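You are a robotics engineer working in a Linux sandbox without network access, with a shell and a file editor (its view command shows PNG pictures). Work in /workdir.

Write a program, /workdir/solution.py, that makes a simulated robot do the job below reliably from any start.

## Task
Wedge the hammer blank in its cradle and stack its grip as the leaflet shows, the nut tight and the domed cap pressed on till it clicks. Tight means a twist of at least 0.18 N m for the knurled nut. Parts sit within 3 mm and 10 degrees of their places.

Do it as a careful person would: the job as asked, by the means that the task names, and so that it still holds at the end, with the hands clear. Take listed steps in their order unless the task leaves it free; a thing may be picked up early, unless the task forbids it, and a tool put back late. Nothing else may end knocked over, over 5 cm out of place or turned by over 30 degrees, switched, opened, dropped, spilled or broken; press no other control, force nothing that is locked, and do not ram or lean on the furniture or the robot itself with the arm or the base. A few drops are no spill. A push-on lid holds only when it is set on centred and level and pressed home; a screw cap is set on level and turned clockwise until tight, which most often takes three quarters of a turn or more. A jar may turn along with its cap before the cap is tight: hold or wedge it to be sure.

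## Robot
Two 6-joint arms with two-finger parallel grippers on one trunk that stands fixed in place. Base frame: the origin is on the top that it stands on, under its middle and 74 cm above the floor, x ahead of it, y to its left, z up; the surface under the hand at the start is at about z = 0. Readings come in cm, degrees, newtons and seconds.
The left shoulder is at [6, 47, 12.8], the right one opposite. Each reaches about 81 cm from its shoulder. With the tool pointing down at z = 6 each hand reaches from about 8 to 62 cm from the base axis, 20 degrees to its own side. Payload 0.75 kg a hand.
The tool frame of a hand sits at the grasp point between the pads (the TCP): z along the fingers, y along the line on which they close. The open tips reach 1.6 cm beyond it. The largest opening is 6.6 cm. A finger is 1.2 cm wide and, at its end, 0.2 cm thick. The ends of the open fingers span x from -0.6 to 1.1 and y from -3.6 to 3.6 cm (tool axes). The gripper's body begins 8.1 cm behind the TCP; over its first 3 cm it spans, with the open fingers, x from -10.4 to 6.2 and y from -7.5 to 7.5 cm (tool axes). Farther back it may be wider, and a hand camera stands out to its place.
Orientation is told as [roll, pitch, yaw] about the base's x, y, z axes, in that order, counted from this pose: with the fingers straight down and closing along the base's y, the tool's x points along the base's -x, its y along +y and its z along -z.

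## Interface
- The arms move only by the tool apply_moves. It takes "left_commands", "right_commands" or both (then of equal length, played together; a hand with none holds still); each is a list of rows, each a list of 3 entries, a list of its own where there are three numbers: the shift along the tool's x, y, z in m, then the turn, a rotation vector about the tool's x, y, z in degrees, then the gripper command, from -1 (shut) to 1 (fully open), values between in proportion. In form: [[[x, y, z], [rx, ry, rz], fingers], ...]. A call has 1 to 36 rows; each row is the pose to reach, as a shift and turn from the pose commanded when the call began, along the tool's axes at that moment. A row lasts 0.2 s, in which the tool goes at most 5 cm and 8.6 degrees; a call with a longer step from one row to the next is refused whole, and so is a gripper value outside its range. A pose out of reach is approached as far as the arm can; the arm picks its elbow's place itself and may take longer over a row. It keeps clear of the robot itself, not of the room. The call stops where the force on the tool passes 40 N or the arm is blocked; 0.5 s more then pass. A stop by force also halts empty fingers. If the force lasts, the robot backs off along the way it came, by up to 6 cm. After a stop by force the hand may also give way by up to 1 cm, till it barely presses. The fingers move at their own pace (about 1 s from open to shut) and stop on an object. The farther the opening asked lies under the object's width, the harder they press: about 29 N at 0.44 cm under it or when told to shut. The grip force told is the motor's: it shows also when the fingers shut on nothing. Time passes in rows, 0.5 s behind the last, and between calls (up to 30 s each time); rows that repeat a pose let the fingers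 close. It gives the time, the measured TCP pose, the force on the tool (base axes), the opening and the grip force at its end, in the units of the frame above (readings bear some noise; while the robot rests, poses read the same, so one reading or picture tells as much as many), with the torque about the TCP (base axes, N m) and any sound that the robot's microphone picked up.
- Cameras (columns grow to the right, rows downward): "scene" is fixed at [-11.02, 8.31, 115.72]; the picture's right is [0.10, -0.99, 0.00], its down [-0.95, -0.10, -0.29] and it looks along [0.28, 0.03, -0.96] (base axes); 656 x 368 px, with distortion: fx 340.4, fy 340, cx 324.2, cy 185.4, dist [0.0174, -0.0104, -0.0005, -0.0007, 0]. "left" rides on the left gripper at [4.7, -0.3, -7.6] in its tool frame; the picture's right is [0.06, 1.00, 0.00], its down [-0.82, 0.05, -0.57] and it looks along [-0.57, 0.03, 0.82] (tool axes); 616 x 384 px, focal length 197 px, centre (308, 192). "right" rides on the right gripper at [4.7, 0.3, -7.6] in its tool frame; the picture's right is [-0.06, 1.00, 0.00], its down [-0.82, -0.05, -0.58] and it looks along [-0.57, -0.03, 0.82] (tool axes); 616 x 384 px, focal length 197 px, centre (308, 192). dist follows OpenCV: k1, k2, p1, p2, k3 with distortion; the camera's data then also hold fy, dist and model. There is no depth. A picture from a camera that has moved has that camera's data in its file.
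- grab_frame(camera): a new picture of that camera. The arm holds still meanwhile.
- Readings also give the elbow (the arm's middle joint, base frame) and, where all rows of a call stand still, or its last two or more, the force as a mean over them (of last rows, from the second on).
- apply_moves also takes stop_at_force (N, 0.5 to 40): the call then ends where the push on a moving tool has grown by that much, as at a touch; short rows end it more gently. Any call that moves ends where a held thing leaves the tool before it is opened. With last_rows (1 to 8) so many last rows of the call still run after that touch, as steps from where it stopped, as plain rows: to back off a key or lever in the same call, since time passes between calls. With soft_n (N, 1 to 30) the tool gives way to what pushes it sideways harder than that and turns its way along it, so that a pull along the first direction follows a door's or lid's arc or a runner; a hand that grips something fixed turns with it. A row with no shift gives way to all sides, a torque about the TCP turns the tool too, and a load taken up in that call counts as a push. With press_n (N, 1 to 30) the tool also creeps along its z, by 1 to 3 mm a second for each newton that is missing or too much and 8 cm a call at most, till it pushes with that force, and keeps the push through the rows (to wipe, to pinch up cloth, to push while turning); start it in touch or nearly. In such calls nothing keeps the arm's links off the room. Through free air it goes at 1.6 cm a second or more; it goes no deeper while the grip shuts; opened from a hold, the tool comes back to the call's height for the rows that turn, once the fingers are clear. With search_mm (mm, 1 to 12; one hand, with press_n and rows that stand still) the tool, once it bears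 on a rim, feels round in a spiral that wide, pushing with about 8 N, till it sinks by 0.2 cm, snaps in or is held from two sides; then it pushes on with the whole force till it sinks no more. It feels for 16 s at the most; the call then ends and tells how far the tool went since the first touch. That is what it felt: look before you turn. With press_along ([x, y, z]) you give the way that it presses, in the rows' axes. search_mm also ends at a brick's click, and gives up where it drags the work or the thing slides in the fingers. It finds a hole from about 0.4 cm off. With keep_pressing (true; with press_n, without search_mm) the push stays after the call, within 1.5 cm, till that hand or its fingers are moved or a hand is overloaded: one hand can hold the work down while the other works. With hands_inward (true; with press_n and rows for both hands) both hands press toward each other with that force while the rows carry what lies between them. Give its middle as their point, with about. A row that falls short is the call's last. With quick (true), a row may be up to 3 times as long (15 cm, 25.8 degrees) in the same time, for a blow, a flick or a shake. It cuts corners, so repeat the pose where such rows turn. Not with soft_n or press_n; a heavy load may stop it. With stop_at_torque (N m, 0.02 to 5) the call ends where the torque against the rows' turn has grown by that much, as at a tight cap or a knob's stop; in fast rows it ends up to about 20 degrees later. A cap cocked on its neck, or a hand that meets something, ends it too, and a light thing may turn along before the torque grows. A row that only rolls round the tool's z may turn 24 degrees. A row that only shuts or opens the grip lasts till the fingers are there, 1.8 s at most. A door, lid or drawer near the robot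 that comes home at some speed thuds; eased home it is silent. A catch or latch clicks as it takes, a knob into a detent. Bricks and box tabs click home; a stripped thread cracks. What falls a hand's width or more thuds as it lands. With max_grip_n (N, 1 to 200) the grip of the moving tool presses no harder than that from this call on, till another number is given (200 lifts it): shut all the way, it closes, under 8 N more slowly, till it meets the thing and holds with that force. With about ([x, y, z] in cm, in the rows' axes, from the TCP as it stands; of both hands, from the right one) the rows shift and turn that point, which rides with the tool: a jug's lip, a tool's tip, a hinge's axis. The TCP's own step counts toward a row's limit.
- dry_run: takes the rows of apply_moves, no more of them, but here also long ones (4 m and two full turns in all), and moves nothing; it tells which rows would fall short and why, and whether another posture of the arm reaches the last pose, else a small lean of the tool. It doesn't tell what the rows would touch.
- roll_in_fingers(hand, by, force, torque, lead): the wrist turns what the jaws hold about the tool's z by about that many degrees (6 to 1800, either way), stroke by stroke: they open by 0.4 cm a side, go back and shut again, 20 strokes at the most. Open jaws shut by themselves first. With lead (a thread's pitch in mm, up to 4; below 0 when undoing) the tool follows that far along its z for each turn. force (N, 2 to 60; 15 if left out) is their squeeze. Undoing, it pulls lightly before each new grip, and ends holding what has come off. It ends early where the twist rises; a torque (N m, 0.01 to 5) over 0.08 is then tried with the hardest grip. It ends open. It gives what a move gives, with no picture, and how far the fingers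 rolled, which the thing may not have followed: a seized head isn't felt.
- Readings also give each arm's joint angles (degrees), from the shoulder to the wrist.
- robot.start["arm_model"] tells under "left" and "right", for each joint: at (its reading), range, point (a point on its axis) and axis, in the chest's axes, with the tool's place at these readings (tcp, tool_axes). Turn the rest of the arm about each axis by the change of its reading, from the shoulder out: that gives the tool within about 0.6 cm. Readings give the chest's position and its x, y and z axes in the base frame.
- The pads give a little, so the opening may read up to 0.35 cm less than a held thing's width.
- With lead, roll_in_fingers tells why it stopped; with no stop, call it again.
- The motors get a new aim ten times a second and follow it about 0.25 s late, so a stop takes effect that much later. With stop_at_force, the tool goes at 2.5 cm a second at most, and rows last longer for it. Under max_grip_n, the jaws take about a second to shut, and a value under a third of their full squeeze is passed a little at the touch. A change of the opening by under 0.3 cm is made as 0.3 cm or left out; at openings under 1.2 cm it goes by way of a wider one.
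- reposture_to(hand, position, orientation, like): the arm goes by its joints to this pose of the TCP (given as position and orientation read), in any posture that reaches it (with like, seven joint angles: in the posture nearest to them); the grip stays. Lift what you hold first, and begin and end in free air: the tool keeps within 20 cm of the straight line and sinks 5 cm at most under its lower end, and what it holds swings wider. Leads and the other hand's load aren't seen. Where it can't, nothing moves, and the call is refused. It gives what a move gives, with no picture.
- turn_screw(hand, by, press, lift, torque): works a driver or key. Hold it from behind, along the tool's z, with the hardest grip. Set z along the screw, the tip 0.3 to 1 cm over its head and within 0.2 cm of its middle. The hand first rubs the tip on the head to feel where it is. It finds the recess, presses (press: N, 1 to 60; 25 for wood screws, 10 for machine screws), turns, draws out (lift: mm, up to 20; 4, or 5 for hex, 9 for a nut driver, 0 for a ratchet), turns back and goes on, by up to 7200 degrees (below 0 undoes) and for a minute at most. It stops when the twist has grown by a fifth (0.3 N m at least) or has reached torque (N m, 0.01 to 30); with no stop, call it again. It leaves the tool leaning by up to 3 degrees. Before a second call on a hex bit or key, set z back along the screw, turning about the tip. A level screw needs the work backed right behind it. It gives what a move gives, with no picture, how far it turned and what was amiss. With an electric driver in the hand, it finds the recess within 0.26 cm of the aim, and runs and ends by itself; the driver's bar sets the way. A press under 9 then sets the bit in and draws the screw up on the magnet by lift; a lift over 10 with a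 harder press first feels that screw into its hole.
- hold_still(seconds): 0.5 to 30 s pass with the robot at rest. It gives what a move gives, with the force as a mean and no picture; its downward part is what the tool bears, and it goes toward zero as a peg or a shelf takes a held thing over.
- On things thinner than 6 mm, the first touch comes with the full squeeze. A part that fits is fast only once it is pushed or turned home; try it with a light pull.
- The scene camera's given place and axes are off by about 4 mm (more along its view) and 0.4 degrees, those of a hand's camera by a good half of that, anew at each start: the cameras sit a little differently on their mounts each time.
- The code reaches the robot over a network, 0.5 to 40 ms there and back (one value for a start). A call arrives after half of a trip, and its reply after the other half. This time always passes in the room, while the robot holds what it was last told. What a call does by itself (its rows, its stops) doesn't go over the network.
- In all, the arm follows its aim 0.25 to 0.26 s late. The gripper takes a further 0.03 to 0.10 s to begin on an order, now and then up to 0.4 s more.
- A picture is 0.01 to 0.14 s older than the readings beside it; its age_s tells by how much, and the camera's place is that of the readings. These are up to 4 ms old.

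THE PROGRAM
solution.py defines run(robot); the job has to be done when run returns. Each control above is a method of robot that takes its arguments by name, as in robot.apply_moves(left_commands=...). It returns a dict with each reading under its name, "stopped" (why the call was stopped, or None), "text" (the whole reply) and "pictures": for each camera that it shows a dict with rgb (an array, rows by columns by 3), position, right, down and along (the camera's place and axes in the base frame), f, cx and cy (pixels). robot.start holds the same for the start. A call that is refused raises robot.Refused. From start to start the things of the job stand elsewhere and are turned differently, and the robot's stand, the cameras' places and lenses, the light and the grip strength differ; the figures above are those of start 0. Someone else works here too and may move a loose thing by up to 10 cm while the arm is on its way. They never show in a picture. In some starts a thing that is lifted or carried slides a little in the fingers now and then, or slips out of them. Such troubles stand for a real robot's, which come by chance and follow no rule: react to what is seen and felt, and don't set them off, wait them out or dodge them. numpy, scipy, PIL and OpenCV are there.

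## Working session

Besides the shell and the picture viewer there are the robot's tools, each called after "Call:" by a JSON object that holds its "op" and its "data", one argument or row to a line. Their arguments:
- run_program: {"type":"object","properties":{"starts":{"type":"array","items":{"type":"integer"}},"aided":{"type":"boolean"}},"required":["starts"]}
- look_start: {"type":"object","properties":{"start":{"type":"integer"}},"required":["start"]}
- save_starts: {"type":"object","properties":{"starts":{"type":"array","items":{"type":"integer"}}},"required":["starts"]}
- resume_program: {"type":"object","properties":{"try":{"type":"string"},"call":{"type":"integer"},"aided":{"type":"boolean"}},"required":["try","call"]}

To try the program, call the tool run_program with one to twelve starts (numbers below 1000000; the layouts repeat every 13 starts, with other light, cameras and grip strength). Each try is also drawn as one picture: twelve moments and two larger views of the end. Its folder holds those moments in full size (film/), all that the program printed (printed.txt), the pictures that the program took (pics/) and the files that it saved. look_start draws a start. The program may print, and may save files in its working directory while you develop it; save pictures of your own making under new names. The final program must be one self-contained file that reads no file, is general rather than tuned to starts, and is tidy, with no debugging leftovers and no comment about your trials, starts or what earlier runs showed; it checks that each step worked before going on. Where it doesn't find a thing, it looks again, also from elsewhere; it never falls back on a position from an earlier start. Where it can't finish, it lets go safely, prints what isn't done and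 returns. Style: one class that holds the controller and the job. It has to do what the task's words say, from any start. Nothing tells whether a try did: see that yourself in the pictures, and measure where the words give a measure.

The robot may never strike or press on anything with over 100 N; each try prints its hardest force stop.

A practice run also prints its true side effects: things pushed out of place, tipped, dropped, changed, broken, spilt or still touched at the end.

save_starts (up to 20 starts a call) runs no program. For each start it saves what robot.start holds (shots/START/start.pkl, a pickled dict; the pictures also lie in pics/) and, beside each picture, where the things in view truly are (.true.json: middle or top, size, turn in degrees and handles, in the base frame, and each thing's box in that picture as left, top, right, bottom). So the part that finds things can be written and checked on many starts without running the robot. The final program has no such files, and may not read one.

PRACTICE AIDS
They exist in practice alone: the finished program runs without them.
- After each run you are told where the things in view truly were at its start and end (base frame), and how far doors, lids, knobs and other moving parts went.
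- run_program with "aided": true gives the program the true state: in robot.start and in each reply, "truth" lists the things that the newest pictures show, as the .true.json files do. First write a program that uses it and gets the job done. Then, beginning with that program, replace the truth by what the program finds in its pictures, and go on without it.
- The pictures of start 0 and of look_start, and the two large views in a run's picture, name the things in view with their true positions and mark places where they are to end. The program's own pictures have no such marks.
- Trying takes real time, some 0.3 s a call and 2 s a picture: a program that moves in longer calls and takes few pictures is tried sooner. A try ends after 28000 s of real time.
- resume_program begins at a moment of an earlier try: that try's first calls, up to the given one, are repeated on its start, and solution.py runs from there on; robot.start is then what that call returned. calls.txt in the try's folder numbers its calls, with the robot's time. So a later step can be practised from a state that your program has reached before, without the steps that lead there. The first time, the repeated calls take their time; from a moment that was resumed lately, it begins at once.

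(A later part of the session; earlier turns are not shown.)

```bash
cd /workdir && cat dev/src/c_filter.py dev/src/d_finding.py
```

```text
# ---------------------------------------------------------------- the job

# Expected errors of an arm's readings: joint zeros, the place of its base, the mount of its camera.
ARM_DOUBT = np.r_[np.array([0.5, 0.5, 0.6, 2.5, 2.5, 2.5]) * DEG, 0.5, 0.5, 0.3, np.full(3, 0.3 * DEG),
                  0.16, 0.16, 0.35, np.full(3, 0.22 * DEG)]
ARM_DRIFT = np.r_[np.array([0.02, 0.02, 0.03, 0.05, 0.05, 0.05]) * DEG, np.full(3, 0.015), np.zeros(9)]


def doubt(x, y, z, roll, pitch, yaw):
    """Standard deviations of a pose, from cm and degrees."""
    return np.array([x, y, z, roll * DEG, pitch * DEG, yaw * DEG])


def lying(shift, yaw):
    """The doubt of a thing that rests on the bench."""
    return doubt(shift, shift, 0.005, 0.05, 0.05, yaw)


def askew(shift, turn):
    """The doubt of a fallen thing."""
    return doubt(shift, shift, shift, turn, turn, turn)


SLIDE = doubt(0.5, 0.05, 0.5, 1, 8, 1)                  # how a thing may slide between the pads, in the tool frame
KNOCK = doubt(0.3, 0.3, 0.1, 1, 1, 3)                   # how a thing that is not held may be nudged
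HOME = {hand: aim((27, 37 * SIDE[hand], 29), -15 * SIDE[hand]) for hand in HANDS}

# Two rounds of viewpoints over the bench for the left hand (x, y, z, yaw, tilt); the right hand mirrors them.
ROUNDS = (((17, 14, 27, -90, 0), (22, 14, 29, 0, 0), (14, 12, 26, -135, 0), (8, 20, 26, -90, -10), (18, 27, 28, -80, -15)),
          ((29, 20, 27, -135, 0), (28, 10, 26, -170, 0), (4, 20, 26, -150, -10), (27, 32, 28, -170, 10), (24, 26, 27, 45, 0)))
PATIENCE = 7                                            # setbacks in one step before the job is given up


class Thing:
    """A thing on the bench, in a hand or placed in the job; slot is where its pose stands in the filter."""

    def __init__(self, kind, T, slot=None):
        self.kind, self.model, self.pose, self.slot = kind, SHAPES[kind], T, slot
        self.holder, self.placed, self.rested = None, False, False


class Setback(Exception):
    """A step did not work out."""


def eased(rows):
    """Shares of a way, row by row, that start and end gently and gain at most 1 / rows in a row."""
    count = int(np.ceil(rows + min(rows, 2))) or 1
    steps = np.minimum(np.minimum(np.arange(count), np.arange(count)[::-1]) + 1, 3)
    return np.cumsum(steps) / steps.sum()


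def shortest_way(nodes, passable):
    """Indices of the shortest chain from node 0 to node 1; only the links of promising chains are tested."""
    lengths = np.linalg.norm(nodes[:, None] - nodes, axis=2) + 8
    for _ in range(10 * len(nodes)):
        before = dijkstra(lengths, indices=0, return_predecessors=True)[1]
        if before[1] < 0:
            break
        way = [1]
        while way[0] != 0:
            way.insert(0, before[way[0]])
        blocked = next((link for link in zip(way, way[1:]) if not passable(*link)), None)
        if blocked is None:
            return way
        lengths[blocked] = np.inf
    return None


class HammerJob:
    def __init__(self, robot):
        self.robot = robot
        self.reply = robot.start
        self.random = np.random.default_rng(0)
        self.errors = {hand: np.zeros(18) for hand in HANDS}
        self.covariance = np.diag(np.tile(ARM_DOUBT ** 2, 2))
        self.mount = {hand: inverse(self.read_pose(hand)) @ self.told_camera(robot.start["pictures"][hand]) for hand in HANDS}
        self.last_look = {hand: self.joints(hand) for hand in HANDS}
        self.calibrated = set()
        self.things = []
        self.jaws = {hand: OPEN for hand in HANDS}
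        self.command, self.lead, self.came = {}, {}, {hand: [] for hand in HANDS}
        for hand in HANDS:
            self.guess_command(hand)
        self.todo, self.stack = ["blank", *SMALL_PARTS], ()
        self.tried, self.close_views, self.clicked, self.setbacks = [], [], False, 0

    # ------------------------------------------------------------ where the hands truly are

    def read_pose(self, hand):
        turn = Rotation.from_euler("xyz", self.reply[hand + "_orientation"], degrees=True).as_matrix()
        return pose(self.reply[hand + "_position"], turn @ about_y(np.pi))

    @staticmethod
    def told_camera(picture):
        axes = np.c_[picture["right"], picture["down"], picture["along"]]
        return pose(picture["position"], Rotation.from_matrix(axes).as_matrix())

    def joints(self, hand):
        return backward(hand, self.read_pose(hand))

    def opening(self, hand):
        return self.reply[hand + "_grip_width"]

    @staticmethod
    def base_error(hand, errors):
        return pose(SHOULDER[hand]) @ nudge(errors[6:12]) @ pose(-SHOULDER[hand])

    def tool(self, hand, joints=None, errors=None):
        """The true tool pose at these joint readings."""
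        joints = self.joints(hand) if joints is None else joints
        errors = self.errors[hand] if errors is None else errors
        return self.base_error(hand, errors) @ forward(hand, joints + errors[:6])[0]

    def posture(self, hand, T):
        """The joint readings at which the tool truly has this pose."""
        return backward(hand, inverse(self.base_error(hand, self.errors[hand])) @ T) - self.errors[hand][:6]

    def camera_on_tool(self, hand, errors=None):
        return self.mount[hand] @ nudge((self.errors[hand] if errors is None else errors)[12:])

    def camera(self, view, errors=None):
        return self.tool(view.hand, view.joints, errors) @ self.camera_on_tool(view.hand, errors)

    # ------------------------------------------------------------ where the things are

    def add_thing(self, kind, T, spread):
        thing = Thing(kind, T, len(self.covariance))
        self.covariance = np.pad(self.covariance, (0, 6))
        self.things.append(thing)
        self.put(thing, T, spread)
        return thing

    def forget(self, thing):
        self.things.remove(thing)
        for axis in (0, 1):
            self.covariance = np.delete(self.covariance, np.arange(6) + thing.slot, axis)
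        for other in self.things:
            other.slot -= 6 * (other.slot > thing.slot)

    def put(self, thing, T, spread, holder=None):
        """Start afresh with a thing's pose: in the base frame, or in the tool frame of the hand that holds it."""
        thing.pose, thing.holder = T, holder
        own = slice(thing.slot, thing.slot + 6)
        self.covariance[own], self.covariance[:, own] = 0, 0
        self.loosen(thing, spread)

    def loosen(self, thing, spread):
        own = np.arange(thing.slot, thing.slot + 6)
        self.covariance[own, own] += spread ** 2

    def where(self, thing):
        return thing.pose if thing.holder is None else self.tool(thing.holder) @ thing.pose

    def the(self, kind):
        return next((thing for thing in self.things if thing.kind == kind), None)

    def seen_pose(self, view, thing, errors=None):
        """A thing's pose in the frame of a view's camera."""
        if thing.holder == view.hand:
            return inverse(self.camera_on_tool(view.hand, errors)) @ thing.pose
        return inverse(self.camera(view, errors)) @ self.where(thing)

    def look(self, hand):
        picture = self.robot.grab_frame(camera=hand)["pictures"][hand]
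        joints = backward(hand, self.told_camera(picture) @ inverse(self.mount[hand]))
        own = np.arange(18) + 18 * HANDS.index(hand)
        self.covariance[own, own] += ARM_DRIFT ** 2 * min(1, abs(joints - self.last_look[hand]).max() / (30 * DEG))
        self.last_look[hand] = joints
        image = cv2.GaussianBlur(np.ascontiguousarray(picture["rgb"], np.float32), (0, 0), 0.6)
        return SimpleNamespace(hand=hand, joints=joints, image=image, grain=grain(image), black=float(np.percentile(image[::4, ::4], 1)),
                               lens=np.array([picture["f"], picture["cx"] - 0.5, picture["cy"] - 0.5]), fingers=fingers(self.opening(hand)))

    def visible_edges(self, view, thing, seen):
        """Edge points of a thing that neither the fingers nor other things hide."""
        points, directions = outline_points(thing.model, seen, view.lens)
        inside = apply(seen, points)
        where = project(view.lens, inside)
        on_tool = self.camera_on_tool(view.hand)
        free = (where > 4).all(1) & (where < np.array(view.image.shape[1::-1]) - 5).all(1)
        free &= ~hidden(view.fingers, on_tool[:3, 3], apply(on_tool, inside), 0.1)
        to_camera = inverse(self.camera(view))
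        for other in self.things:
            other_seen = to_camera @ self.where(other)
            centre, rays = apply(other_seen, other.model.middle), inside / np.linalg.norm(inside, axis=1)[:, None]
            near = free & (np.linalg.norm(np.cross(rays, centre), axis=1) < other.model.radius)
            if other is not thing and near.any():
                to_other = inverse(other_seen)
                free[near] = ~hidden(other.model.solids, to_other[:3, 3], apply(to_other, inside[near]))
        return points[free], directions[free]

    def rough_fit(self, view, points, directions, seen, spread):
        """Of many nudges drawn from the spread, the one that lays the most edge points on edges."""
        where, normal, slopes = edge_lines(seen, view.lens, points, directions)
        reach = int(np.clip(3 * np.sqrt(((slopes @ spread) * slopes).sum(1).max()), 3, 30))
        steps, strength = edge_profiles(view, where, normal, reach)
        merit = np.tanh(strength / 2.5)
        root, best, index = np.linalg.cholesky(spread), np.zeros(6), np.arange(len(points))
        for scale in (1.3, 0.6, 0.3, 0.15):
            draws = best + np.r_[np.zeros((1, 6)), scale * self.random.standard_normal((500, 6))]
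            column = np.clip(np.round((draws @ root.T @ slopes.T - steps[0]) * 2).astype(int), 0, len(steps) - 1)
            best = draws[(merit[index, column].mean(1) - 0.004 * (draws ** 2).sum(1)).argmax()]
        return root @ best

    def fit(self, view, thing, expected, spread):
        """Lay a thing's edges on the picture's, starting from a pose and its covariance."""
        seen, weight = expected, np.linalg.inv(spread)
        for stage, reach in enumerate((0, 4, 3, 2, 2)):
            if stage in (0, 1, 3):
                points, directions = self.visible_edges(view, thing, seen)
                if len(points) < 12:
                    return None
            if stage == 0:
                seen = seen @ nudge(self.rough_fit(view, points, directions, seen, spread))
                continue
            where, normal, slopes = edge_lines(seen, view.lens, points, directions)
            gap, strength = nearest_edges(view, where, normal, reach)
            trust = np.clip(strength - 0.4, 0, 1)
            trust *= min(1, 40 / (trust.sum() + 1e-9)) / 0.45 ** 2
            moved, step = offset(expected, seen), np.zeros(6)
            for _ in range(4):
                w = trust / (1 + ((gap - slopes @ step) / (0.25 * reach)) ** 2)
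                sharpness = weight + slopes.T @ (slopes * w[:, None])
                step = np.linalg.solve(sharpness, slopes.T @ (w * gap) - weight @ moved)
            seen = seen @ nudge(step)
        moved = offset(expected, seen)
        return SimpleNamespace(seen=seen, moved=moved, spread=np.linalg.inv(sharpness), match=agreement(gap - slopes @ step, strength),
                               count=len(points), surprise=moved @ weight @ moved)

    def expectation(self, view, thing):
        """A thing's pose in the camera, its slope with respect to the filter's state, and its covariance."""
        expected, errors = self.seen_pose(view, thing), self.errors[view.hand]
        slope = np.zeros((6, len(self.covariance)))
        slope[:, thing.slot:thing.slot + 6] = np.eye(6)
        for k, step in enumerate(np.eye(18) * 1e-4):
            slope[:, 18 * HANDS.index(view.hand) + k] = offset(expected, self.seen_pose(view, thing, errors + step)) / 1e-4
        ray = thing.model.middle - inverse(expected)[:3, 3]
        spread = slope @ self.covariance @ slope.T + np.diag(doubt(0.01, 0.01, 0.01, 0.1, 0.1, 0.1) ** 2)
        spread[:3, :3] += 0.001 ** 2 * (ray @ ray) * np.eye(3) + (0.03 / thing.model.size.max()) ** 2 * np.outer(ray, ray)
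        return expected, slope, spread

    def observe(self, view, thing, least=0.5):
        """Correct the filter by a thing's edges; False where the picture does not show it as expected."""
        if apply(self.seen_pose(view, thing), thing.model.middle)[2] < 3:
            return False
        expected, slope, spread = self.expectation(view, thing)
        found = self.fit(view, thing, expected, spread)
        self.note_fit(view, thing, found)
        if found is None or found.match < least or found.surprise > 30:
            return False
        gain = self.covariance @ slope.T @ np.linalg.inv(spread)
        self.correct(gain @ found.moved)
        self.covariance -= gain @ (spread - found.spread) @ gain.T
        self.covariance = (self.covariance + self.covariance.T) / 2
        return True

    def follow(self, view, thing):
        """Observe a thing that may have slid in the fingers or been nudged."""
        expected, _, spread = self.expectation(view, thing)
        near = self.fit(view, thing, expected, spread)
        if near is None or near.match < 0.75:
            root = carried_over(shifted(thing.pose, (0, 0, -1))) * SLIDE if thing.holder else np.diag(KNOCK)
            fits = [self.fit(view, thing, expected, spread + root @ root.T) for _ in range(4)]
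            far = max(filter(None, fits), key=lambda fit: fit.match, default=None)
            if far is not None and far.match > max(0.55, 0 if near is None else near.match + 0.1):
                self.note("SLID", thing.kind, near and near.match, far.match, far.moved[:3], far.moved[3:] / DEG)
                thing.pose = thing.pose @ nudge(far.moved)
                self.covariance[thing.slot:thing.slot + 6, thing.slot:thing.slot + 6] += root @ root.T / 16
        return self.observe(view, thing, 0.5 if thing.kind != "blank" else 0.33 if thing.placed else 0.4)

    def correct(self, change):
        for k, hand in enumerate(HANDS):
            self.errors[hand] = self.errors[hand] + change[18 * k:18 * k + 18]
        for other in self.things:
            other.pose = other.pose @ nudge(change[other.slot:other.slot + 6])

    def note_fit(self, view, thing, found):
        pass


    # ------------------------------------------------------------ finding things

    def bench_map(self, view):
        """The view laid out on the bench: where it is tinted, darkened, lit or wood-red against the bare bench near by."""
        camera = self.camera(view)
        inside = apply(inverse(camera).astype(np.float32), np.dstack([MAP_X, MAP_Y, np.full_like(MAP_X, 0.5)]))
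        where, reach = project(view.lens.astype(np.float32), inside), np.linalg.norm(inside, axis=2)
        sight = ((inside[..., 2] > 2) & (reach < 2.2 * camera[2, 3]) & ON_BENCH) * (30 / reach) ** 2
        bench = SimpleNamespace(view=view, where=np.clip(where, -1, 2000).round().astype(np.int16), sight=sight.astype(np.float16))
        tone = tones(view, where)
        shown = self.map_weight(bench) > 0
        usual = np.percentile(tone[shown & (MAP_X < 32)][:, 0], 35)
        bare = (shown & (abs(tone[..., 0] - usual) < 0.12)).astype(np.float32)
        small = cv2.resize(np.dstack([tone * bare[..., None], bare]), None, fx=0.25, fy=0.25, interpolation=cv2.INTER_AREA)
        small = cv2.GaussianBlur(small, (0, 0), 3.5) + 1e-3 * small.mean((0, 1)) / small[..., 3].mean()
        tint, _, light = np.moveaxis(tone - cv2.resize(small[..., :3] / small[..., 3:], MAP_SHAPE[::-1]), 2, 0)
        marks = [(tint - 0.08) / 0.12, (-light - 0.1) / 0.3, (light - 0.1) / 0.2, (tint - 0.15) / 0.15]
        bench.marks = (255 * np.clip(marks, 0, 1)).astype(np.uint8)
        return bench

    def map_weight(self, bench):
        """How well a view shows each cell of the bench: not at all where the robot or a known thing is in the way."""
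        view = bench.view
        to_camera = inverse(self.camera(view))
        bodies = [(inverse(self.camera_on_tool(view.hand)), view.fingers), (to_camera, STAND)]
        bodies += [(to_camera @ self.where(thing), thing.model.solids) for thing in self.things]
        clear = np.zeros(view.image.shape[:2], np.uint8)
        clear[2:-2, 2:-2] = 1
        for seen, parts in bodies:
            for part in parts:
                points = apply(seen, np.r_[part.corners, along_edges(part.frame, np.full(len(part.frame), 6))[0]])
                if (points[:, 2] > 1).any():
                    cv2.fillConvexPoly(clear, cv2.convexHull(project(view.lens, points[points[:, 2] > 1]).astype(np.int32)), 0)
        return (pixels(cv2.erode(clear, np.ones((7, 7))), bench.where) > 0) * bench.sight.astype(np.float32)

    def merged(self, maps):
        """How surely each cell of the bench is tinted, darkened or lit by something not known yet, and each map's weight."""
        weights = np.array([self.map_weight(bench) for bench in maps])
        marks = sum(bench.marks[:3] * weight for bench, weight in zip(maps, weights)) / 255
        return *marks / (weights.sum(0) + 0.02), weights

    def guess(self, view, kind, T, spread):
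        """How well a kind of thing fits the picture near a pose, and the pose at which it does; the filter stays as it is."""
        camera = self.camera(view)
        found = self.fit(view, Thing(kind, T), inverse(camera) @ T, np.diag(spread ** 2))
        return (0, T) if found is None else (found.match, camera @ found.seen)

    def find_fingers(self, views):
        """Find how a camera sits on its hand by the open fingers, which alone stay sharp in the mean of its views."""
        view = SimpleNamespace(**dict(vars(views[0]), image=np.mean([view.image for view in views], axis=0), fingers=[]))
        jaws = self.add_thing("jaws", np.eye(4), np.zeros(6))
        jaws.holder = view.hand
        any(self.observe(view, jaws, least) for least in (0.85, 0.85, 0.8, 0.75, 0.7, 0.65, 0.6))
        self.forget(jaws)

    def find_cradle(self, view):
        """Find the cradle in a view of an arm that is not calibrated yet."""
        cradle, known, self.things = self.the("cradle"), self.things, []
        bench, camera = self.bench_map(view), self.camera(view)
        shown = self.map_weight(bench) > 0
        wood, bare = bench.marks[3] / 255 * shown, (bench.marks[0] < 85) * shown
        merit, T = best_rectangle(wood, bare, 13.5, 8.2, (MAP_X < 32) & (abs(MAP_Y) < 25), np.arange(0, 180, 6) * DEG)
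        T[:2, 3] += (camera[:2, 3] - T[:2, 3]) * 0.9 / camera[2, 3]
        spread = np.diag(doubt(0.5, 0.5, 0.8, 3, 3, 3) ** 2)
        fits = [self.fit(view, Thing("cradle", T), inverse(camera) @ T @ pose(yaw=yaw) @ pose((0, -0.8, 0)), spread)
                for yaw in (0, np.pi) * 4]
        self.things = known
        found = max((fit for fit in fits if fit), key=lambda fit: fit.match, default=None)
        if merit < 0.6 or found is None or found.match < 0.5:
            return False
        cradle = cradle or self.add_thing("cradle", level(camera @ found.seen), lying(4, 8))
        for _ in range(3):
            expected, slope, spread = self.expectation(view, cradle)
            self.correct(self.covariance @ slope.T @ np.linalg.solve(spread + found.spread, offset(expected, found.seen)))
        self.covariance -= self.covariance @ slope.T @ np.linalg.solve(spread + 4 * found.spread, slope @ self.covariance)
        return True

    def find_card(self, kind, maps):
        """Find a card by its front foot."""
        tinted, _, _, weights = self.merged(maps)
        merit, T = best_rectangle(tinted, (1 - tinted) * (weights.sum(0) > 0), 6, SHAPES[kind].size[1], MAP_X > 20,
                                  np.arange(-45, 46, 1.5) * DEG, back=0)
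        self.note("large", kind, merit, [])
        if merit > 0.6:
            self.add_thing(kind, T @ pose((-3, 0, 0)), lying(0.5, 2))

    def find_blank(self, maps):
        """Find the standing blank: in the cradle, or on the bench by its head."""
        def merit(T, views):
            return np.median([self.guess(view, "blank", T, doubt(0.4, 0.4, 0.2, 0.6, 0.6, 3))[0] for view in views])

        views = [bench.view for bench in maps]
        found = [(merit(self.seat("blank"), views), self.seat("blank"), views)]
        tinted, dark, _, weights = self.merged(maps)
        covered, allowed = tinted * (0.5 + 0.5 * dark), ON_BENCH
        while len(found) < 5 and found[-1][0] < 0.6:
            _, start = best_rectangle(covered, (1 - covered) * (weights.sum(0) > 0), 8.5, 2.8, allowed, np.arange(0, 180, 5) * DEG)
            around = np.hypot(MAP_X - start[0, 3], MAP_Y - start[1, 3]) < 4
            views, allowed = self.best_views(maps, weights, around, 5), allowed & ~around
            poses = [level(self.guess(view, "blank", start @ pose(yaw=yaw * DEG), doubt(0.8, 0.8, 0.2, 0.6, 0.6, 4))[1])
                     for yaw, view in product((0, -8, 8), views[:3])]
            found.append(best_of((merit(T, views), T, views) for T in poses))
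        match, T, views = best_of(found)
        self.note("large", "blank", match, [f[0] for f in found])
        if match > 0.5:
            self.take_on("blank", T, views, T[2, 3] > 0)

    def take_on(self, kind, T, views, placed):
        """Add a thing that was found in some views."""
        spread = lying(0.3, 2 if kind == "blank" else 10) if upright(T) else askew(0.2, 4)
        thing = self.add_thing(kind, T, doubt(0.07, 0.07, 0.2, 0.5, 0.5, 2) if placed else spread)
        thing.placed = placed
        for view in views:
            self.observe(view, thing, 0.55)

    @staticmethod
    def best_views(maps, weights, cells, count):
        sight = np.percentile(weights[:, cells], 25, axis=1) + 0.3 * weights[:, cells].mean(1)
        return [maps[k].view for k in np.argsort(-sight)[:count] if sight[k] >= 0.25 * sight.max()]

    def appraise(self, view, kind, T, spread):
        """How well the edges and tones of a kind of small part suit the picture near a pose, and the pose at which they do."""
        match, T = self.guess(view, kind, T, spread)
        length, width, height = SHAPES[kind].size
        to_camera = inverse(self.camera(view))
        seen, foot = to_camera @ T, apply(T, SHAPES[kind].middle) * (1, 1, 0)
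        outline = project(view.lens, apply(seen, SHAPES[kind].corners))
        outline = outline[cv2.convexHull(outline.astype(np.float32), returnPoints=False)[:, 0]]
        face, rim, around = (tones(view, where[None])[0] for where in (
            project(view.lens, apply(seen, oval(0.65 * length, 0.65 * width, (0.5 + 0.4 * T[2, 2]) * height, 16))),
            1.35 * outline - 0.35 * outline.mean(0), project(view.lens, apply(to_camera, foot + oval(length + 3, length + 3, 0, 24)))))
        face, around = np.median(face, 0), np.median(around, 0)
        spill = np.clip((rim[:, 0] - around[0] - 0.08) / 0.12, 0, 1).mean()
        return 10 * match + tone_merit(kind, face - around) - 3 * spill, T

    def rate_upright(self, views, place, kind):
        """How well a kind of small part that stands upright suits what the views show at a place, and its pose there."""
        turns = np.arange(0, 180, 30) * DEG
        if kind in ROUND:
            starts, spread = [pose(place + about_z(2 * turn) @ (0.5, 0, 0)) for turn in turns], 0.2
        else:
            starts, spread = [pose(place, yaw=turn) for turn in turns], 0.35
        T = level(best_of(self.appraise(views[0], kind, T, doubt(spread, spread, 0.08, 0.5, 0.5, 10)) for T in starts)[1])
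        return np.mean([best_of(self.appraise(view, kind, T, doubt(wide, wide, 0.08, 0.5, 0.5, 6))
                                for wide in (0.07, 0.2))[0] for view in views]), T

    def rate_fallen(self, views, place, kind, fall):
        """The same for a part that has fallen; the views in turn refine the best poses that the first one gives."""
        def refined(T):
            for view in [*views[1:], views[0]]:
                T = best_of(self.appraise(view, kind, T, askew(wide, 20 * wide)) for wide in (0.1, 0.25))[1]
            return np.mean([self.appraise(view, kind, T, askew(0.1, 1.5))[0] for view in views]) - 0.7, T

        spread = askew(0.35, 12 if fall[2, 2] > 0.9 else 6)
        guesses = [self.appraise(views[0], kind, pose(place, yaw=yaw * DEG) @ fall, spread) for yaw in range(0, 360, 15)]
        return best_of(refined(T) for _, T in sorted(guesses, key=lambda guess: -guess[0])[:4])

    def rate(self, views, place):
        """For each kind of small part, its merit and its pose at a place on the bench. The one in hand may have fallen."""
        rated = [self.rate_upright(views, place, kind) for kind in KINDS]
        if self.todo[0] in KINDS and self.setbacks:
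            kind, k = self.todo[0], KINDS.index(self.todo[0])
            rated[k] = best_of([rated[k], *(self.rate_fallen(views, place, kind, fall) for fall in falls(kind))])
        return np.array([merit for merit, _ in rated]), [T for _, T in rated]

    def rate_seat(self, kind, maps):
        """How well the next part suits what the views show where it belongs, as when it slipped from the fingers there."""
        seat, merits = raised(self.seat(kind), THREAD / 2 * (kind == "nut")), []
        for bench in maps:
            if apply(inverse(self.camera(bench.view)), seat[:3, 3])[2] > 8:
                merits.append((self.appraise(bench.view, kind, seat, doubt(0.1, 0.1, 0.2, 0.5, 0.5, 4))[0], bench.view))
        best = sorted(merits, key=lambda pair: -pair[0])[:4]
        self.note("seat", kind, np.array([merit for merit, _ in merits]))
        return np.where(np.array(KINDS) == kind, np.mean([merit for merit, _ in best]), 0), [seat] * len(KINDS), [view for _, view in best]

    def find_small(self, maps):
        """Find small parts: round spots that stand out from the bench are shared out among the missing kinds."""
        wanted = [kind for kind in self.missing() if kind != "blank"]
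        if not wanted:
            return
        tinted, dark, lit, weights = self.merged(maps)
        covers = (tinted, np.maximum(tinted, dark), np.maximum(tinted, lit))
        spots = np.max([spottiness(cover, size) for cover in covers for size in (0.8, 1.4)], axis=0) * (MAP_X < 42)
        seated = wanted[0] == self.todo[0]
        ratings = [self.rate_seat(wanted[0], maps)] if seated else []
        while spots.max() > 0.06 and len(ratings) < len(wanted) + 8:
            cell = np.unravel_index(spots.argmax(), MAP_SHAPE)
            place = np.array([MAP_X[cell], MAP_Y[cell], 0])
            around = np.hypot(MAP_X - place[0], MAP_Y - place[1]) < 2.9
            views = self.best_views(maps, weights, around, 3)
            ratings.append((*self.rate(views, place), views))
            self.note("spot", place, spots[cell], len(views), ratings[-1][0])
            spots[around] = 0
        least = LEAST_MERIT - 0.5 * np.clip(self.setbacks - 1, 0, 3) * (np.array(wanted) == self.todo[0])
        table = [[merits[KINDS.index(kind)] for merits, _, _ in ratings] + [bar] * len(wanted) for kind, bar in zip(wanted, least)]
        for row, column in zip(*linear_sum_assignment(table, maximize=True)):
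            if column < len(ratings):
                _, poses, views = ratings[column]
                self.take_on(wanted[row], poses[KINDS.index(wanted[row])], views, seated and column == 0)

    def survey(self):
        """Look the bench over and find the parts that are still to be fitted; look from elsewhere too if one is missing."""
        views = list(self.close_views)
        for hand in sorted(HANDS, key=lambda hand: SIDE[hand] * self.tool(hand)[1, 3]):
            self.withdraw(hand)
            self.travel(hand, HOME[hand])
            self.set_jaws(hand, OPEN)
            views.append(self.look(hand))
        for viewpoints in ROUNDS:
            for hand in HANDS[::-1]:
                for x, y, z, yaw, tilt in viewpoints:
                    self.travel(hand, aim((x, y * SIDE[hand], z), yaw * SIDE[hand], tilt))
                    views.append(self.look(hand))
                    if hand in self.calibrated:
                        self.observe(views[-1], self.the("cradle"), 0.4)
                    elif self.find_cradle(views[-1]):
                        self.calibrated.add(hand)
                self.find_fingers(views[-len(viewpoints):])
                self.travel(hand, HOME[hand])
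            if len(self.calibrated) == 2 and self.find_parts([self.bench_map(view) for view in views]):
                return
        if len(self.calibrated) < 2:
            raise Setback("the cradle was not found")

    def find_parts(self, maps):
        """Start afresh with all the parts that are not fitted yet; True if each was found."""
        for thing in [thing for thing in self.things if thing.kind in self.todo]:
            self.forget(thing)
        for kind in CARDS:
            if self.the(kind) is None:
                self.find_card(kind, maps)
        if "blank" in self.todo:
            self.find_blank(maps)
        for _ in range(2):
            self.find_small(maps)
        self.note_found()
        return not self.missing()

    def missing(self):
        """The parts that are still to be fitted and have not been found."""
        return list((Counter(self.todo) - Counter(thing.kind for thing in self.things)).elements())
```

```bash
cd /workdir && cat dev/src/e_motion.py dev/src/f_plan.py
```

```text
    # ------------------------------------------------------------ clearance

    def arm_balls(self, hand, postures):
        """The tool poses, and balls that cover the arm's links."""
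        T, (crank, elbow, wrist) = forward(hand, postures + self.errors[hand][:6])
        links = [a + (b - a) * share for a, b, shares in ((SHOULDER[hand], crank, (0.4, 0.6, 0.8, 1)),
                                                          (elbow, wrist, np.linspace(0, 1, 7))) for share in shares]
        return self.base_error(hand, self.errors[hand]) @ T, np.stack(links, 1)

    def room(self, hand, postures, opening, load=None, ignore=None, alone=False):
        """The spare clearance of arm, hand and load at each posture, up to 3 cm; below zero where it must not go.

        Alone means that the other arm will have gone home by then.
        """
        postures = np.atleast_2d(postures)
        T, balls = self.arm_balls(hand, postures)
        finger = FINGER.cloud + [0, opening / 2, 0]
        gripper = np.r_[BODY.cloud, finger, finger * [1, -1, 1]]
        carried = np.zeros((0, 3)) if load is None else apply(load.pose, load.model.cloud)
        points = np.concatenate([balls, apply(T, np.r_[gripper, carried])], 1)
        pad = np.repeat([4.5, 0.5, 0, 0], [balls.shape[1], len(BODY.cloud), 2 * len(finger), len(carried)])

        x, y, z = np.moveaxis(points, 2, 0)
        foot = np.maximum(np.hypot(x - SHOULDER[hand][0], y - SHOULDER[hand][1]) - 10.5, z - 3)
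        fixed = np.min([z + 0.1, foot, from_post(points), 59.5 - abs(y), np.maximum(43 - x, np.minimum(z - 11, 54 - x))], axis=0)
        spare = np.minimum((fixed - pad).min(1), from_own_arm(hand, postures, gripper).min(1) - 0.6).clip(None, 3)

        other = HANDS[hand == "left"]
        U, others = self.arm_balls(other, (backward(other, HOME[other]) if alone else self.joints(other))[None])
        others = np.r_[others[0], apply(U[0], [(0, 0, -2), (0, 0, -14), (-6, 0, -10), (0, 4, -8), (0, -4, -8)])]
        spare = np.minimum(spare, (np.linalg.norm(points[:, ::3, None] - others, axis=3).min(2) - pad[::3]).min(1) - 8)

        for thing in self.things:
            if thing.holder is not None or thing is ignore:
                continue
            model, to_thing = thing.model, inverse(thing.pose)
            margin = 0.6 if thing.kind in CARDS else 0.05 if thing.placed else 0.2
            inside = apply(to_thing, points)
            near = (abs(inside - model.middle) - model.size / 2).max(2) - pad < 3 + margin
            if near.any():
                gap = np.full(near.shape, 9.0)
                gap[near] = depth_in(model.solids, inside[near])
                spare = np.minimum(spare, (gap - pad).min(1) - margin)
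                if thing.kind == "blank":
                    tang = (apply(thing.pose, model.cloud) - T[:, None, :3, 3]) @ T[:, :3, :3]
                    spare = np.minimum(spare, depth_in(BODY.solids, tang).min(1) - 0.5)
                    tang[..., 1] = abs(tang[..., 1]) - opening / 2
                    spare = np.minimum(spare, depth_in(FINGER.solids, tang).min(1) - margin)
        return spare

    def held(self, hand):
        return next((thing for thing in self.things if thing.holder == hand), None)

    def stages(self, hand, start, end, stride):
        """Postures from one to another, so close that no part of the hand goes farther than the stride between two."""
        T = forward(hand, np.linspace(start, end, 9))[0]
        way = np.linalg.norm(np.diff(apply(T, [(0, 0, 5), (-8, 0, -9), (0, 7, -9), (0, -7, -9)]), axis=0), axis=2).max() * 8
        return np.linspace(start, end, int(way / stride) + 2)

    def route(self, hand, goal):
        """Postures to pass on a clear way to the goal, or None. Only near its ends may the way be tight."""
        start, load = self.joints(hand), self.held(hand)
        opening = max(self.opening(hand), self.jaws[hand])
        tight = np.clip(self.room(hand, np.array([start, goal]), opening, load), [-2.5, -0.6], 0.6)
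        if joint_slack(goal).min() < -5 * DEG:
            return None

        def roomy(postures, spare):
            return list(postures[(self.room(hand, postures, opening, load) > spare) & (joint_slack(postures).min(1) > 0)])

        def clear(a, b):
            way = self.stages(hand, a, b, 1.5)
            places = forward(hand, np.r_[[start, goal], way])[0][:, :3, 3]
            needed = np.min([tight[k] + 0.2 * np.linalg.norm(places[2:] - places[k], axis=1) for k in (0, 1)], axis=0)
            return (self.room(hand, way, opening, load) >= np.minimum(needed - 0.15, 1.5)).all()

        def ways_off(posture):
            T = self.tool(hand, posture)
            home = (SHOULDER[hand] - T[:3, 3]) * [1, 1, 0]
            home /= np.linalg.norm(home)
            shifts = [np.array([0, 0, up]) + back for back in (0, -6 * T[:3, 2], 7 * home, 14 * home) for up in (0, 4, 9, 15, 21)]
            return roomy(np.array([self.posture(hand, shifted(T, shift)) for shift in shifts[1:]]), 1)

        if clear(start, goal):
            return [goal]
        nodes = [start, goal] + ways_off(start) + ways_off(goal) + [self.posture(hand, HOME[hand])]
        aloft = [np.r_[waist, nodes[-1][1:3], posture[3:]] for waist in (nodes[-1][0], start[0], goal[0]) for posture in (start, goal)]
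        nodes += roomy(np.array(aloft), 1.5)
        passable = cache(lambda i, k: clear(nodes[i], nodes[k]))
        for _ in range(6):
            way = shortest_way(np.array(nodes) * [50, 45, 35, 15, 20, 8], passable)
            if way:
                return [nodes[k] for k in way[1:]]
            extra = np.array(nodes)[self.random.integers(len(nodes), size=60)] + self.random.normal(0, 12 * DEG, (60, 6))
            nodes += roomy(extra, 1.5)[:12]
        return None

    # ------------------------------------------------------------ moving

    def guess_command(self, hand):
        """Work out the pose that the arm aims at from where it rests, when that is not known from its rows."""
        self.command[hand] = forward(hand, self.joints(hand) + SAG)[0]
        self.lead[hand] = np.array([SAG - PLAY, SAG + PLAY])

    def rows(self, hand, aims):
        steps = [offset(self.command[hand], T) for T in aims]
        return {hand + "_commands": [[(step[:3] / 100).tolist(), (step[3:] / DEG).tolist(), 2 * self.jaws[hand] / OPEN - 1] for step in steps]}

    def send(self, hand, aims, **options):
        """Play commanded poses as rows; False where a stop that was asked for ended them."""
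        shortfalls = 0
        while aims:
            batch, aims = aims[:36], aims[36:]
            try:
                self.reply = self.robot.apply_moves(**self.rows(hand, batch), **options)
            except self.robot.Refused as refusal:
                self.guess_command(hand)
                raise Setback(f"a move of the {hand} arm was refused ({refusal})") from refusal
            self.command[hand], stop = batch[-1], self.reply["stopped"]
            if self.reply.get("heard"):
                self.note("HEARD", self.reply["heard"])
            self.clicked |= self.todo == ["cap"] and any(sound in str(self.reply.get("heard")) for sound in ("snap", "click"))
            if stop:
                self.note("STOP", stop)
                self.command[hand], self.lead[hand] = self.read_pose(hand), np.array([SAG - PLAY, SAG + PLAY])
                if "left the tool" in stop and self.held(hand) is None:
                    gaps = [np.linalg.norm(offset(self.command[hand], T) * (1, 1, 1, 20, 20, 20)) for T in batch]
                    aims = batch[np.argmin(gaps) + 1:] + aims
                elif "by the amount asked" in stop:
                    return False
                else:
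                    raise Setback(f"the {hand} arm was {stop}")
            elif short := re.search(r"out of reach.*?row (\d+)", self.reply["text"]):
                self.note("SHORT", short[1], len(batch))
                self.guess_command(hand)
                aims, shortfalls = batch[int(short[1]):] + aims, shortfalls + 1
                if not aims or shortfalls > 3:
                    raise Setback(f"the {hand} arm does not reach its aim")
        return True

    def drive(self, hand, postures, free=True):
        """Lead the arm through postures, aiming ahead of each joint by as much as friction holds it back.

        In free air, what a joint misses at the end teaches how far to aim ahead next time.
        """
        start, lead = self.joints(hand), self.lead[hand]
        centre, half = lead.mean(0), (lead[1] - lead[0]) / 2
        direction, mark, aims = np.zeros(6), start, []
        for posture in postures:
            moves = abs(posture - mark) > 0.012 * DEG
            direction, mark = np.where(moves, np.sign(posture - mark), direction), np.where(moves, posture, mark)
            aims.append(posture + centre + direction * half)
        aims += [aims[-1], postures[-1] + centre]
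        self.send(hand, list(forward(hand, np.array(aims))[0]))
        if free:
            missed = (postures[-1] - self.joints(hand)) * abs(direction)
            if abs(postures[-1] - start).max() > 3 * DEG:
                lead += missed
            else:
                stuck = abs(self.joints(hand) - start) < 0.3 * abs(postures[-1] - start)
                lead += (np.array([[-1], [1]]) == direction) * (missed + stuck * direction * 0.15 * PLAY)
            half = np.clip((lead[1] - lead[0]) / 2, 0.4 * PLAY, 2 * PLAY)
            self.lead[hand] = lead.mean(0) + np.array([-half, half])

    def pass_through(self, hand, way):
        """Go from posture to posture, more slowly with the heavy blank."""
        load, postures = self.held(hand), []
        pace = 0.6 if load is not None and load.kind == "blank" else 1
        self.came[hand] = [self.joints(hand), *way]
        for start, end in zip(self.came[hand], way):
            fine = forward(hand, np.linspace(start, end, 9))[0]
            steps = np.array([offset(A, B) for A, B in zip(fine, fine[1:])])
            rows = 8 / pace * max(np.linalg.norm(steps[:, :3], axis=1).max() / 3.3, np.linalg.norm(steps[:, 3:], axis=1).max() / (6 * DEG))
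            postures += list(start + np.outer(eased(rows), end - start))
        self.drive(hand, postures)
        if np.linalg.norm(self.tool(hand)[:3, 3] - self.tool(hand, way[-1])[:3, 3]) > 2.5:
            self.guess_command(hand)
            raise Setback(f"the {hand} arm fell short of its aim")

    def retrace(self, hand):
        """Go back the way the hand came, till there is room around it."""
        way = [self.joints(hand), *self.came[hand][::-1]]
        for leg in range(1, len(way)):
            stages = self.stages(hand, way[leg - 1], way[leg], 1.5)
            roomy = self.room(hand, stages, self.opening(hand), self.held(hand)) > 1.5
            if roomy.any():
                return self.pass_through(hand, [*way[1:leg], stages[roomy.argmax()]])

    def travel(self, hand, T):
        """Bring the tool to a pose by a clear way."""
        way = self.route(hand, self.posture(hand, T))
        if way is None:
            self.retrace(hand)
            way = self.route(hand, self.posture(hand, T))
        if way is None:
            raise Setback(f"the {hand} arm has no clear way")
        self.pass_through(hand, way)

    def way_in(self, hand, T, distance):
        """A way to so far behind a tool pose that the robot itself finds clear up to that pose, or None."""
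        way = self.route(hand, self.posture(hand, backed(T, distance)))
        if way is None:
            return None
        marks = [self.joints(hand), *way, self.posture(hand, raised(T, -0.2))]
        postures = np.concatenate([np.linspace(a, b, 36 // len(marks) + 1)[1:] for a, b in zip(marks, marks[1:])])
        try:
            return None if "short" in self.robot.dry_run(**self.rows(hand, forward(hand, postures)[0]))["text"] else way
        except self.robot.Refused:
            return way

    def slide(self, hand, *poses, stride=1.0, free=True):
        """Bring the tool through poses along straight lines, by at most the stride in a row."""
        postures = []
        for start, end in zip((self.tool(hand),) + poses, poses):
            step = offset(start, end)
            rows = max(np.linalg.norm(step[:3]) / stride, np.linalg.norm(step[3:]) / (4 * DEG))
            postures += [self.posture(hand, between(start, end, share)) for share in eased(rows)]
        self.drive(hand, postures, free)

    def withdraw(self, hand):
        """Lift the hand straight up, as far as it can go toward the height at which it passes over everything."""
        T, load = self.tool(hand), self.held(hand)
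        heights = np.arange(0, max(HOME[hand][2, 3] - 2 - T[2, 3], 0) + 0.5)
        postures = np.array([self.posture(hand, raised(T, height)) for height in heights])
        spare, slack = self.room(hand, postures, self.opening(hand), load), joint_slack(postures).min(1)
        height = np.argmin([*((spare > min(spare[0], 0) - 0.5) & (slack > min(slack[0], 0) - 2 * DEG)), False]) - 1
        if height > 0:
            self.slide(hand, raised(T, height), stride=2)

    def settle(self, hand, T, tolerance, point=(0, 0, 1), tries=8):
        """Correct the tool's pose in free air till a point that rides with it is within a tolerance ahead, sideways and up."""
        along = about_z(heading(T))
        for attempt in range(tries + 1):
            now = self.tool(hand)
            miss = (apply(T, point) - apply(now, point)) @ along
            self.note("settle", miss, np.linalg.norm(offset(now, T)[3:]) / DEG, (self.posture(hand, T) - self.joints(hand)) / DEG)
            if (abs(miss) < tolerance).all() and np.linalg.norm(offset(now, T)[3:]) < 0.8 * DEG:
                return True
            if attempt < tries:
                self.slide(hand, T)
        return False

    def roll(self, hand, angle, stride=22, **options):
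        """Turn the wrist's last joint to an angle, by at most the stride in a row (degrees)."""
        turn = angle - self.joints(hand)[5] / DEG
        shares = [*eased(abs(turn) / stride), 1, 1]
        return self.send(hand, [self.command[hand] @ pose(yaw=turn * DEG * share) for share in shares], **options)

    def set_jaws(self, hand, opening):
        self.jaws[hand] = min(opening, OPEN)
        self.send(hand, [self.command[hand]] * 2)

    # ------------------------------------------------------------ choosing hand and grasp

    def seat(self, kind):
        """Where the next part belongs."""
        if kind in ("blank", "wedge"):
            return self.the("cradle").pose @ pose((0, NOTCH_Y * (kind == "wedge"), FLOOR_Z))
        return self.the("blank").pose @ pose((0, 0, stack_height(self.stack)))

    def berths(self, thing):
        """Poses in which the thing's trip may end, and how far above them it has to come down from."""
        if thing.kind in ("blank", "wedge"):
            return same_poses(thing.kind, self.seat(thing.kind)), 3.5
        height = max(stack_height(self.stack), DROP_Z)
        return same_poses(thing.kind, self.the("blank").pose @ pose((0, 0, height))), STUD_Z + 1.5 - height

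    def strain(self, hand, T, rise, opening, ignore=None, off=raised):
        """How awkward it is to come to a tool pose and go off again so far; infinite where it cannot be done."""
        postures = np.array([self.posture(hand, off(T, distance)) for distance in np.linspace(0, rise, 4)])
        slack = joint_slack(postures).min(0)
        if slack.min() < 0 or abs(np.diff(postures, axis=0)).max() > 30 * DEG:
            return np.inf
        spare = self.room(hand, postures, opening, ignore=ignore, alone=True)
        squeeze = max(-spare.min(), 0.4 - spare[-1], 0)
        if squeeze > 0.5:
            return np.inf
        failures = sum(hand == other and abs(posture - postures[0]).max() < 8 * DEG for other, posture in self.tried)
        return ((np.clip(1 - slack / (20 * DEG), 0, 1) ** 2).sum() + np.clip(1 - spare.min() / 0.3, 0, 1) * 0.3
                + (3 - spare[-1]) * 0.15 + 0.4 * failures + (squeeze > 0) + 8 * squeeze)

    def take_strain(self, hand, thing, T, grasp):
        tool = T @ grasp.pose
        if tool[2, 2] > -0.4:
            return np.inf
        return self.strain(hand, tool, grasp.rise, grasp.opening, thing, backed) + grasp.opening * abs(tool[2, 1])

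    def ways_to_take(self, thing, starts, choice):
        """Hands and grasps that can take the thing from where it lies, with their strain."""
        ways = []
        for hand, start, grasp in product(HANDS, starts, choice):
            strain = self.take_strain(hand, thing, start, grasp)
            if np.isfinite(strain):
                ways.append(SimpleNamespace(hand=hand, grasp=grasp, start=start, strain=strain + grasp.strain))
        return sorted(ways, key=lambda way: way.strain)

    def ways_to_fit(self, thing):
        """Hands and grasps that can bring the thing to its berth, with their strain."""
        ways, (berths, rise) = [], self.berths(thing)
        for hand, berth in product(HANDS, berths):
            for grasp in grasps(thing.kind):
                strain = self.strain(hand, berth @ grasp.pose, rise, grasp.release, thing)
                if thing.kind not in ("blank", "wedge") and np.isfinite(strain):
                    strain += self.strain(hand, raised(berth @ pose(PEEK), rise) @ grasp.pose, 0, grasp.width, thing)
                if np.isfinite(strain):
                    ways.append(SimpleNamespace(hand=hand, grasp=grasp, berth=berth, strain=strain + grasp.strain))
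        return sorted(ways, key=lambda way: way.strain)

    def bench_room(self, thing, spots):
        """How far places on the bench are from its edges and from whatever else stands on it."""
        room = np.min([depth_in(STAND, spots), spots[:, 0] + 6, 55 - abs(spots[:, 1])], axis=0)
        for other in self.things:
            if other is not thing and other.holder is None:
                room = np.minimum(room, depth_in(other.model.solids, apply(inverse(other.pose), spots)))
        return room

    def free_spots(self, thing):
        """Places on the bench where the thing can be set down with room for the fingers, nearest the cradle first."""
        spots = np.array(list(product(np.arange(4, 29, 3.0), np.arange(-33, 34, 3.0), [0.5])))
        spots = spots[(self.bench_room(thing, spots) > thing.model.size[0] / 2 + 2.5) & (np.hypot(spots[:, 0], spots[:, 1]) > 12)]
        return spots[np.argsort(np.linalg.norm(spots - self.the("cradle").pose[:3, 3], axis=1))] * [1, 1, 0]

    def direct_trips(self, thing, fits):
        """Trips to the berth with one grasp that suits both ends, the easiest first."""
        trips = []
        for way, start in product(fits[:60], same_poses(thing.kind, thing.pose)):
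            strain = self.take_strain(way.hand, thing, start, way.grasp)
            turn = np.linalg.norm(np.subtract(*(self.posture(way.hand, T @ way.grasp.pose) for T in (start, way.berth))))
            trips.append(SimpleNamespace(hand=way.hand, grasp=way.grasp, start=start, end=way.berth, goal="berth",
                                         strain=way.strain + strain + 0.1 * turn))
        return sorted((trip for trip in trips if np.isfinite(trip.strain)), key=lambda trip: trip.strain)

    def detours(self, thing, fits, takes):
        """Trips to a spot on the bench from which one grasp suits the rest of the way, the easiest to begin first."""
        rests = []
        for way, spot, turn in product(fits[:4] if takes else [], self.free_spots(thing)[::2][:40], (0, -30, 30)):
            rest = pose(spot, yaw=heading(way.berth) + turn * DEG)
            strain = way.strain + self.take_strain(way.hand, thing, rest, way.grasp)
            rests += [(strain, end) for end in same_poses(thing.kind, rest)[::6 if thing.kind in ROUND else 1]]
        rests = sorted(rests, key=lambda rest: rest[0])[:160]
        for way in takes:
            strains = [strain + 0.3 * self.strain(way.hand, end @ way.grasp.pose, 4, way.grasp.release, thing) for strain, end in rests]
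            if np.isfinite(min(strains, default=np.inf)):
                yield SimpleNamespace(**vars(way), end=rests[np.argmin(strains)][1], goal="bench")

    def drags(self, thing):
        """Trips on which the shut fingertips draw a ring a few centimetres to where it has more room."""
        ways, trips = self.ways_to_take(thing, [thing.pose], hooks(thing))[:40], []
        for shift in about_z(np.arange(0, 360, 20) * DEG)[..., 0]:
            room = self.bench_room(thing, thing.pose[:3, 3] * (1, 1, 0) + (0, 0, 0.5) + np.outer(np.arange(DRAG + 1), shift))
            end = shifted(thing.pose, DRAG * shift)
            gain = 0.4 * min(room[-1], 6) + 3 * abs(shift @ thing.pose[:3, 2]) - 0.06 * np.hypot(end[0, 3] - 18, max(abs(end[1, 3]) - 20, 0))
            for way in ways if room.min() > min(room[0], 2) - 0.15 and room[-1] > 2 else []:
                strain = self.strain(way.hand, way.start @ way.grasp.pose, DRAG, 0, thing, lambda T, far: shifted(T, far * shift))
                trips.append(SimpleNamespace(hand=way.hand, grasp=way.grasp, start=way.start, end=end, goal="room",
                                             strain=way.strain + strain - gain))
        return sorted((trip for trip in trips if np.isfinite(trip.strain)), key=lambda trip: trip.strain)

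    def trips(self, thing):
        """The trips that bring a thing on: to its berth if that is easy, else by way of the bench, else out of a tight corner."""
        fits = self.ways_to_fit(thing)
        direct = self.direct_trips(thing, fits)
        easy = sum(trip.strain < (6 if thing.rested else 3) for trip in direct)
        yield from direct[:easy][:12]
        takes = self.ways_to_take(thing, same_poses(thing.kind, thing.pose), grasps(thing.kind, True))[:40]
        roomy = sum(way.strain < 3 for way in takes)
        yield from self.detours(thing, fits, takes[:roomy])
        if thing.kind in RINGS:
            yield from self.drags(thing)[:12]
        yield from self.detours(thing, fits, takes[roomy:])
        yield from direct[easy:][:12]

    def plan_trip(self, thing):
        """The first of a thing's trips to whose beginning the hand has a way."""
        for trip in self.trips(thing):
            self.make_way(trip.hand)
            if self.jaws[trip.hand] != trip.grasp.opening:
                self.set_jaws(trip.hand, trip.grasp.opening)
            trip.way = self.way_in(trip.hand, trip.start @ trip.grasp.pose, trip.grasp.rise)
            if trip.way:
                return trip
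        raise Setback(f"no grasp brings the {thing.kind} to its place")
```

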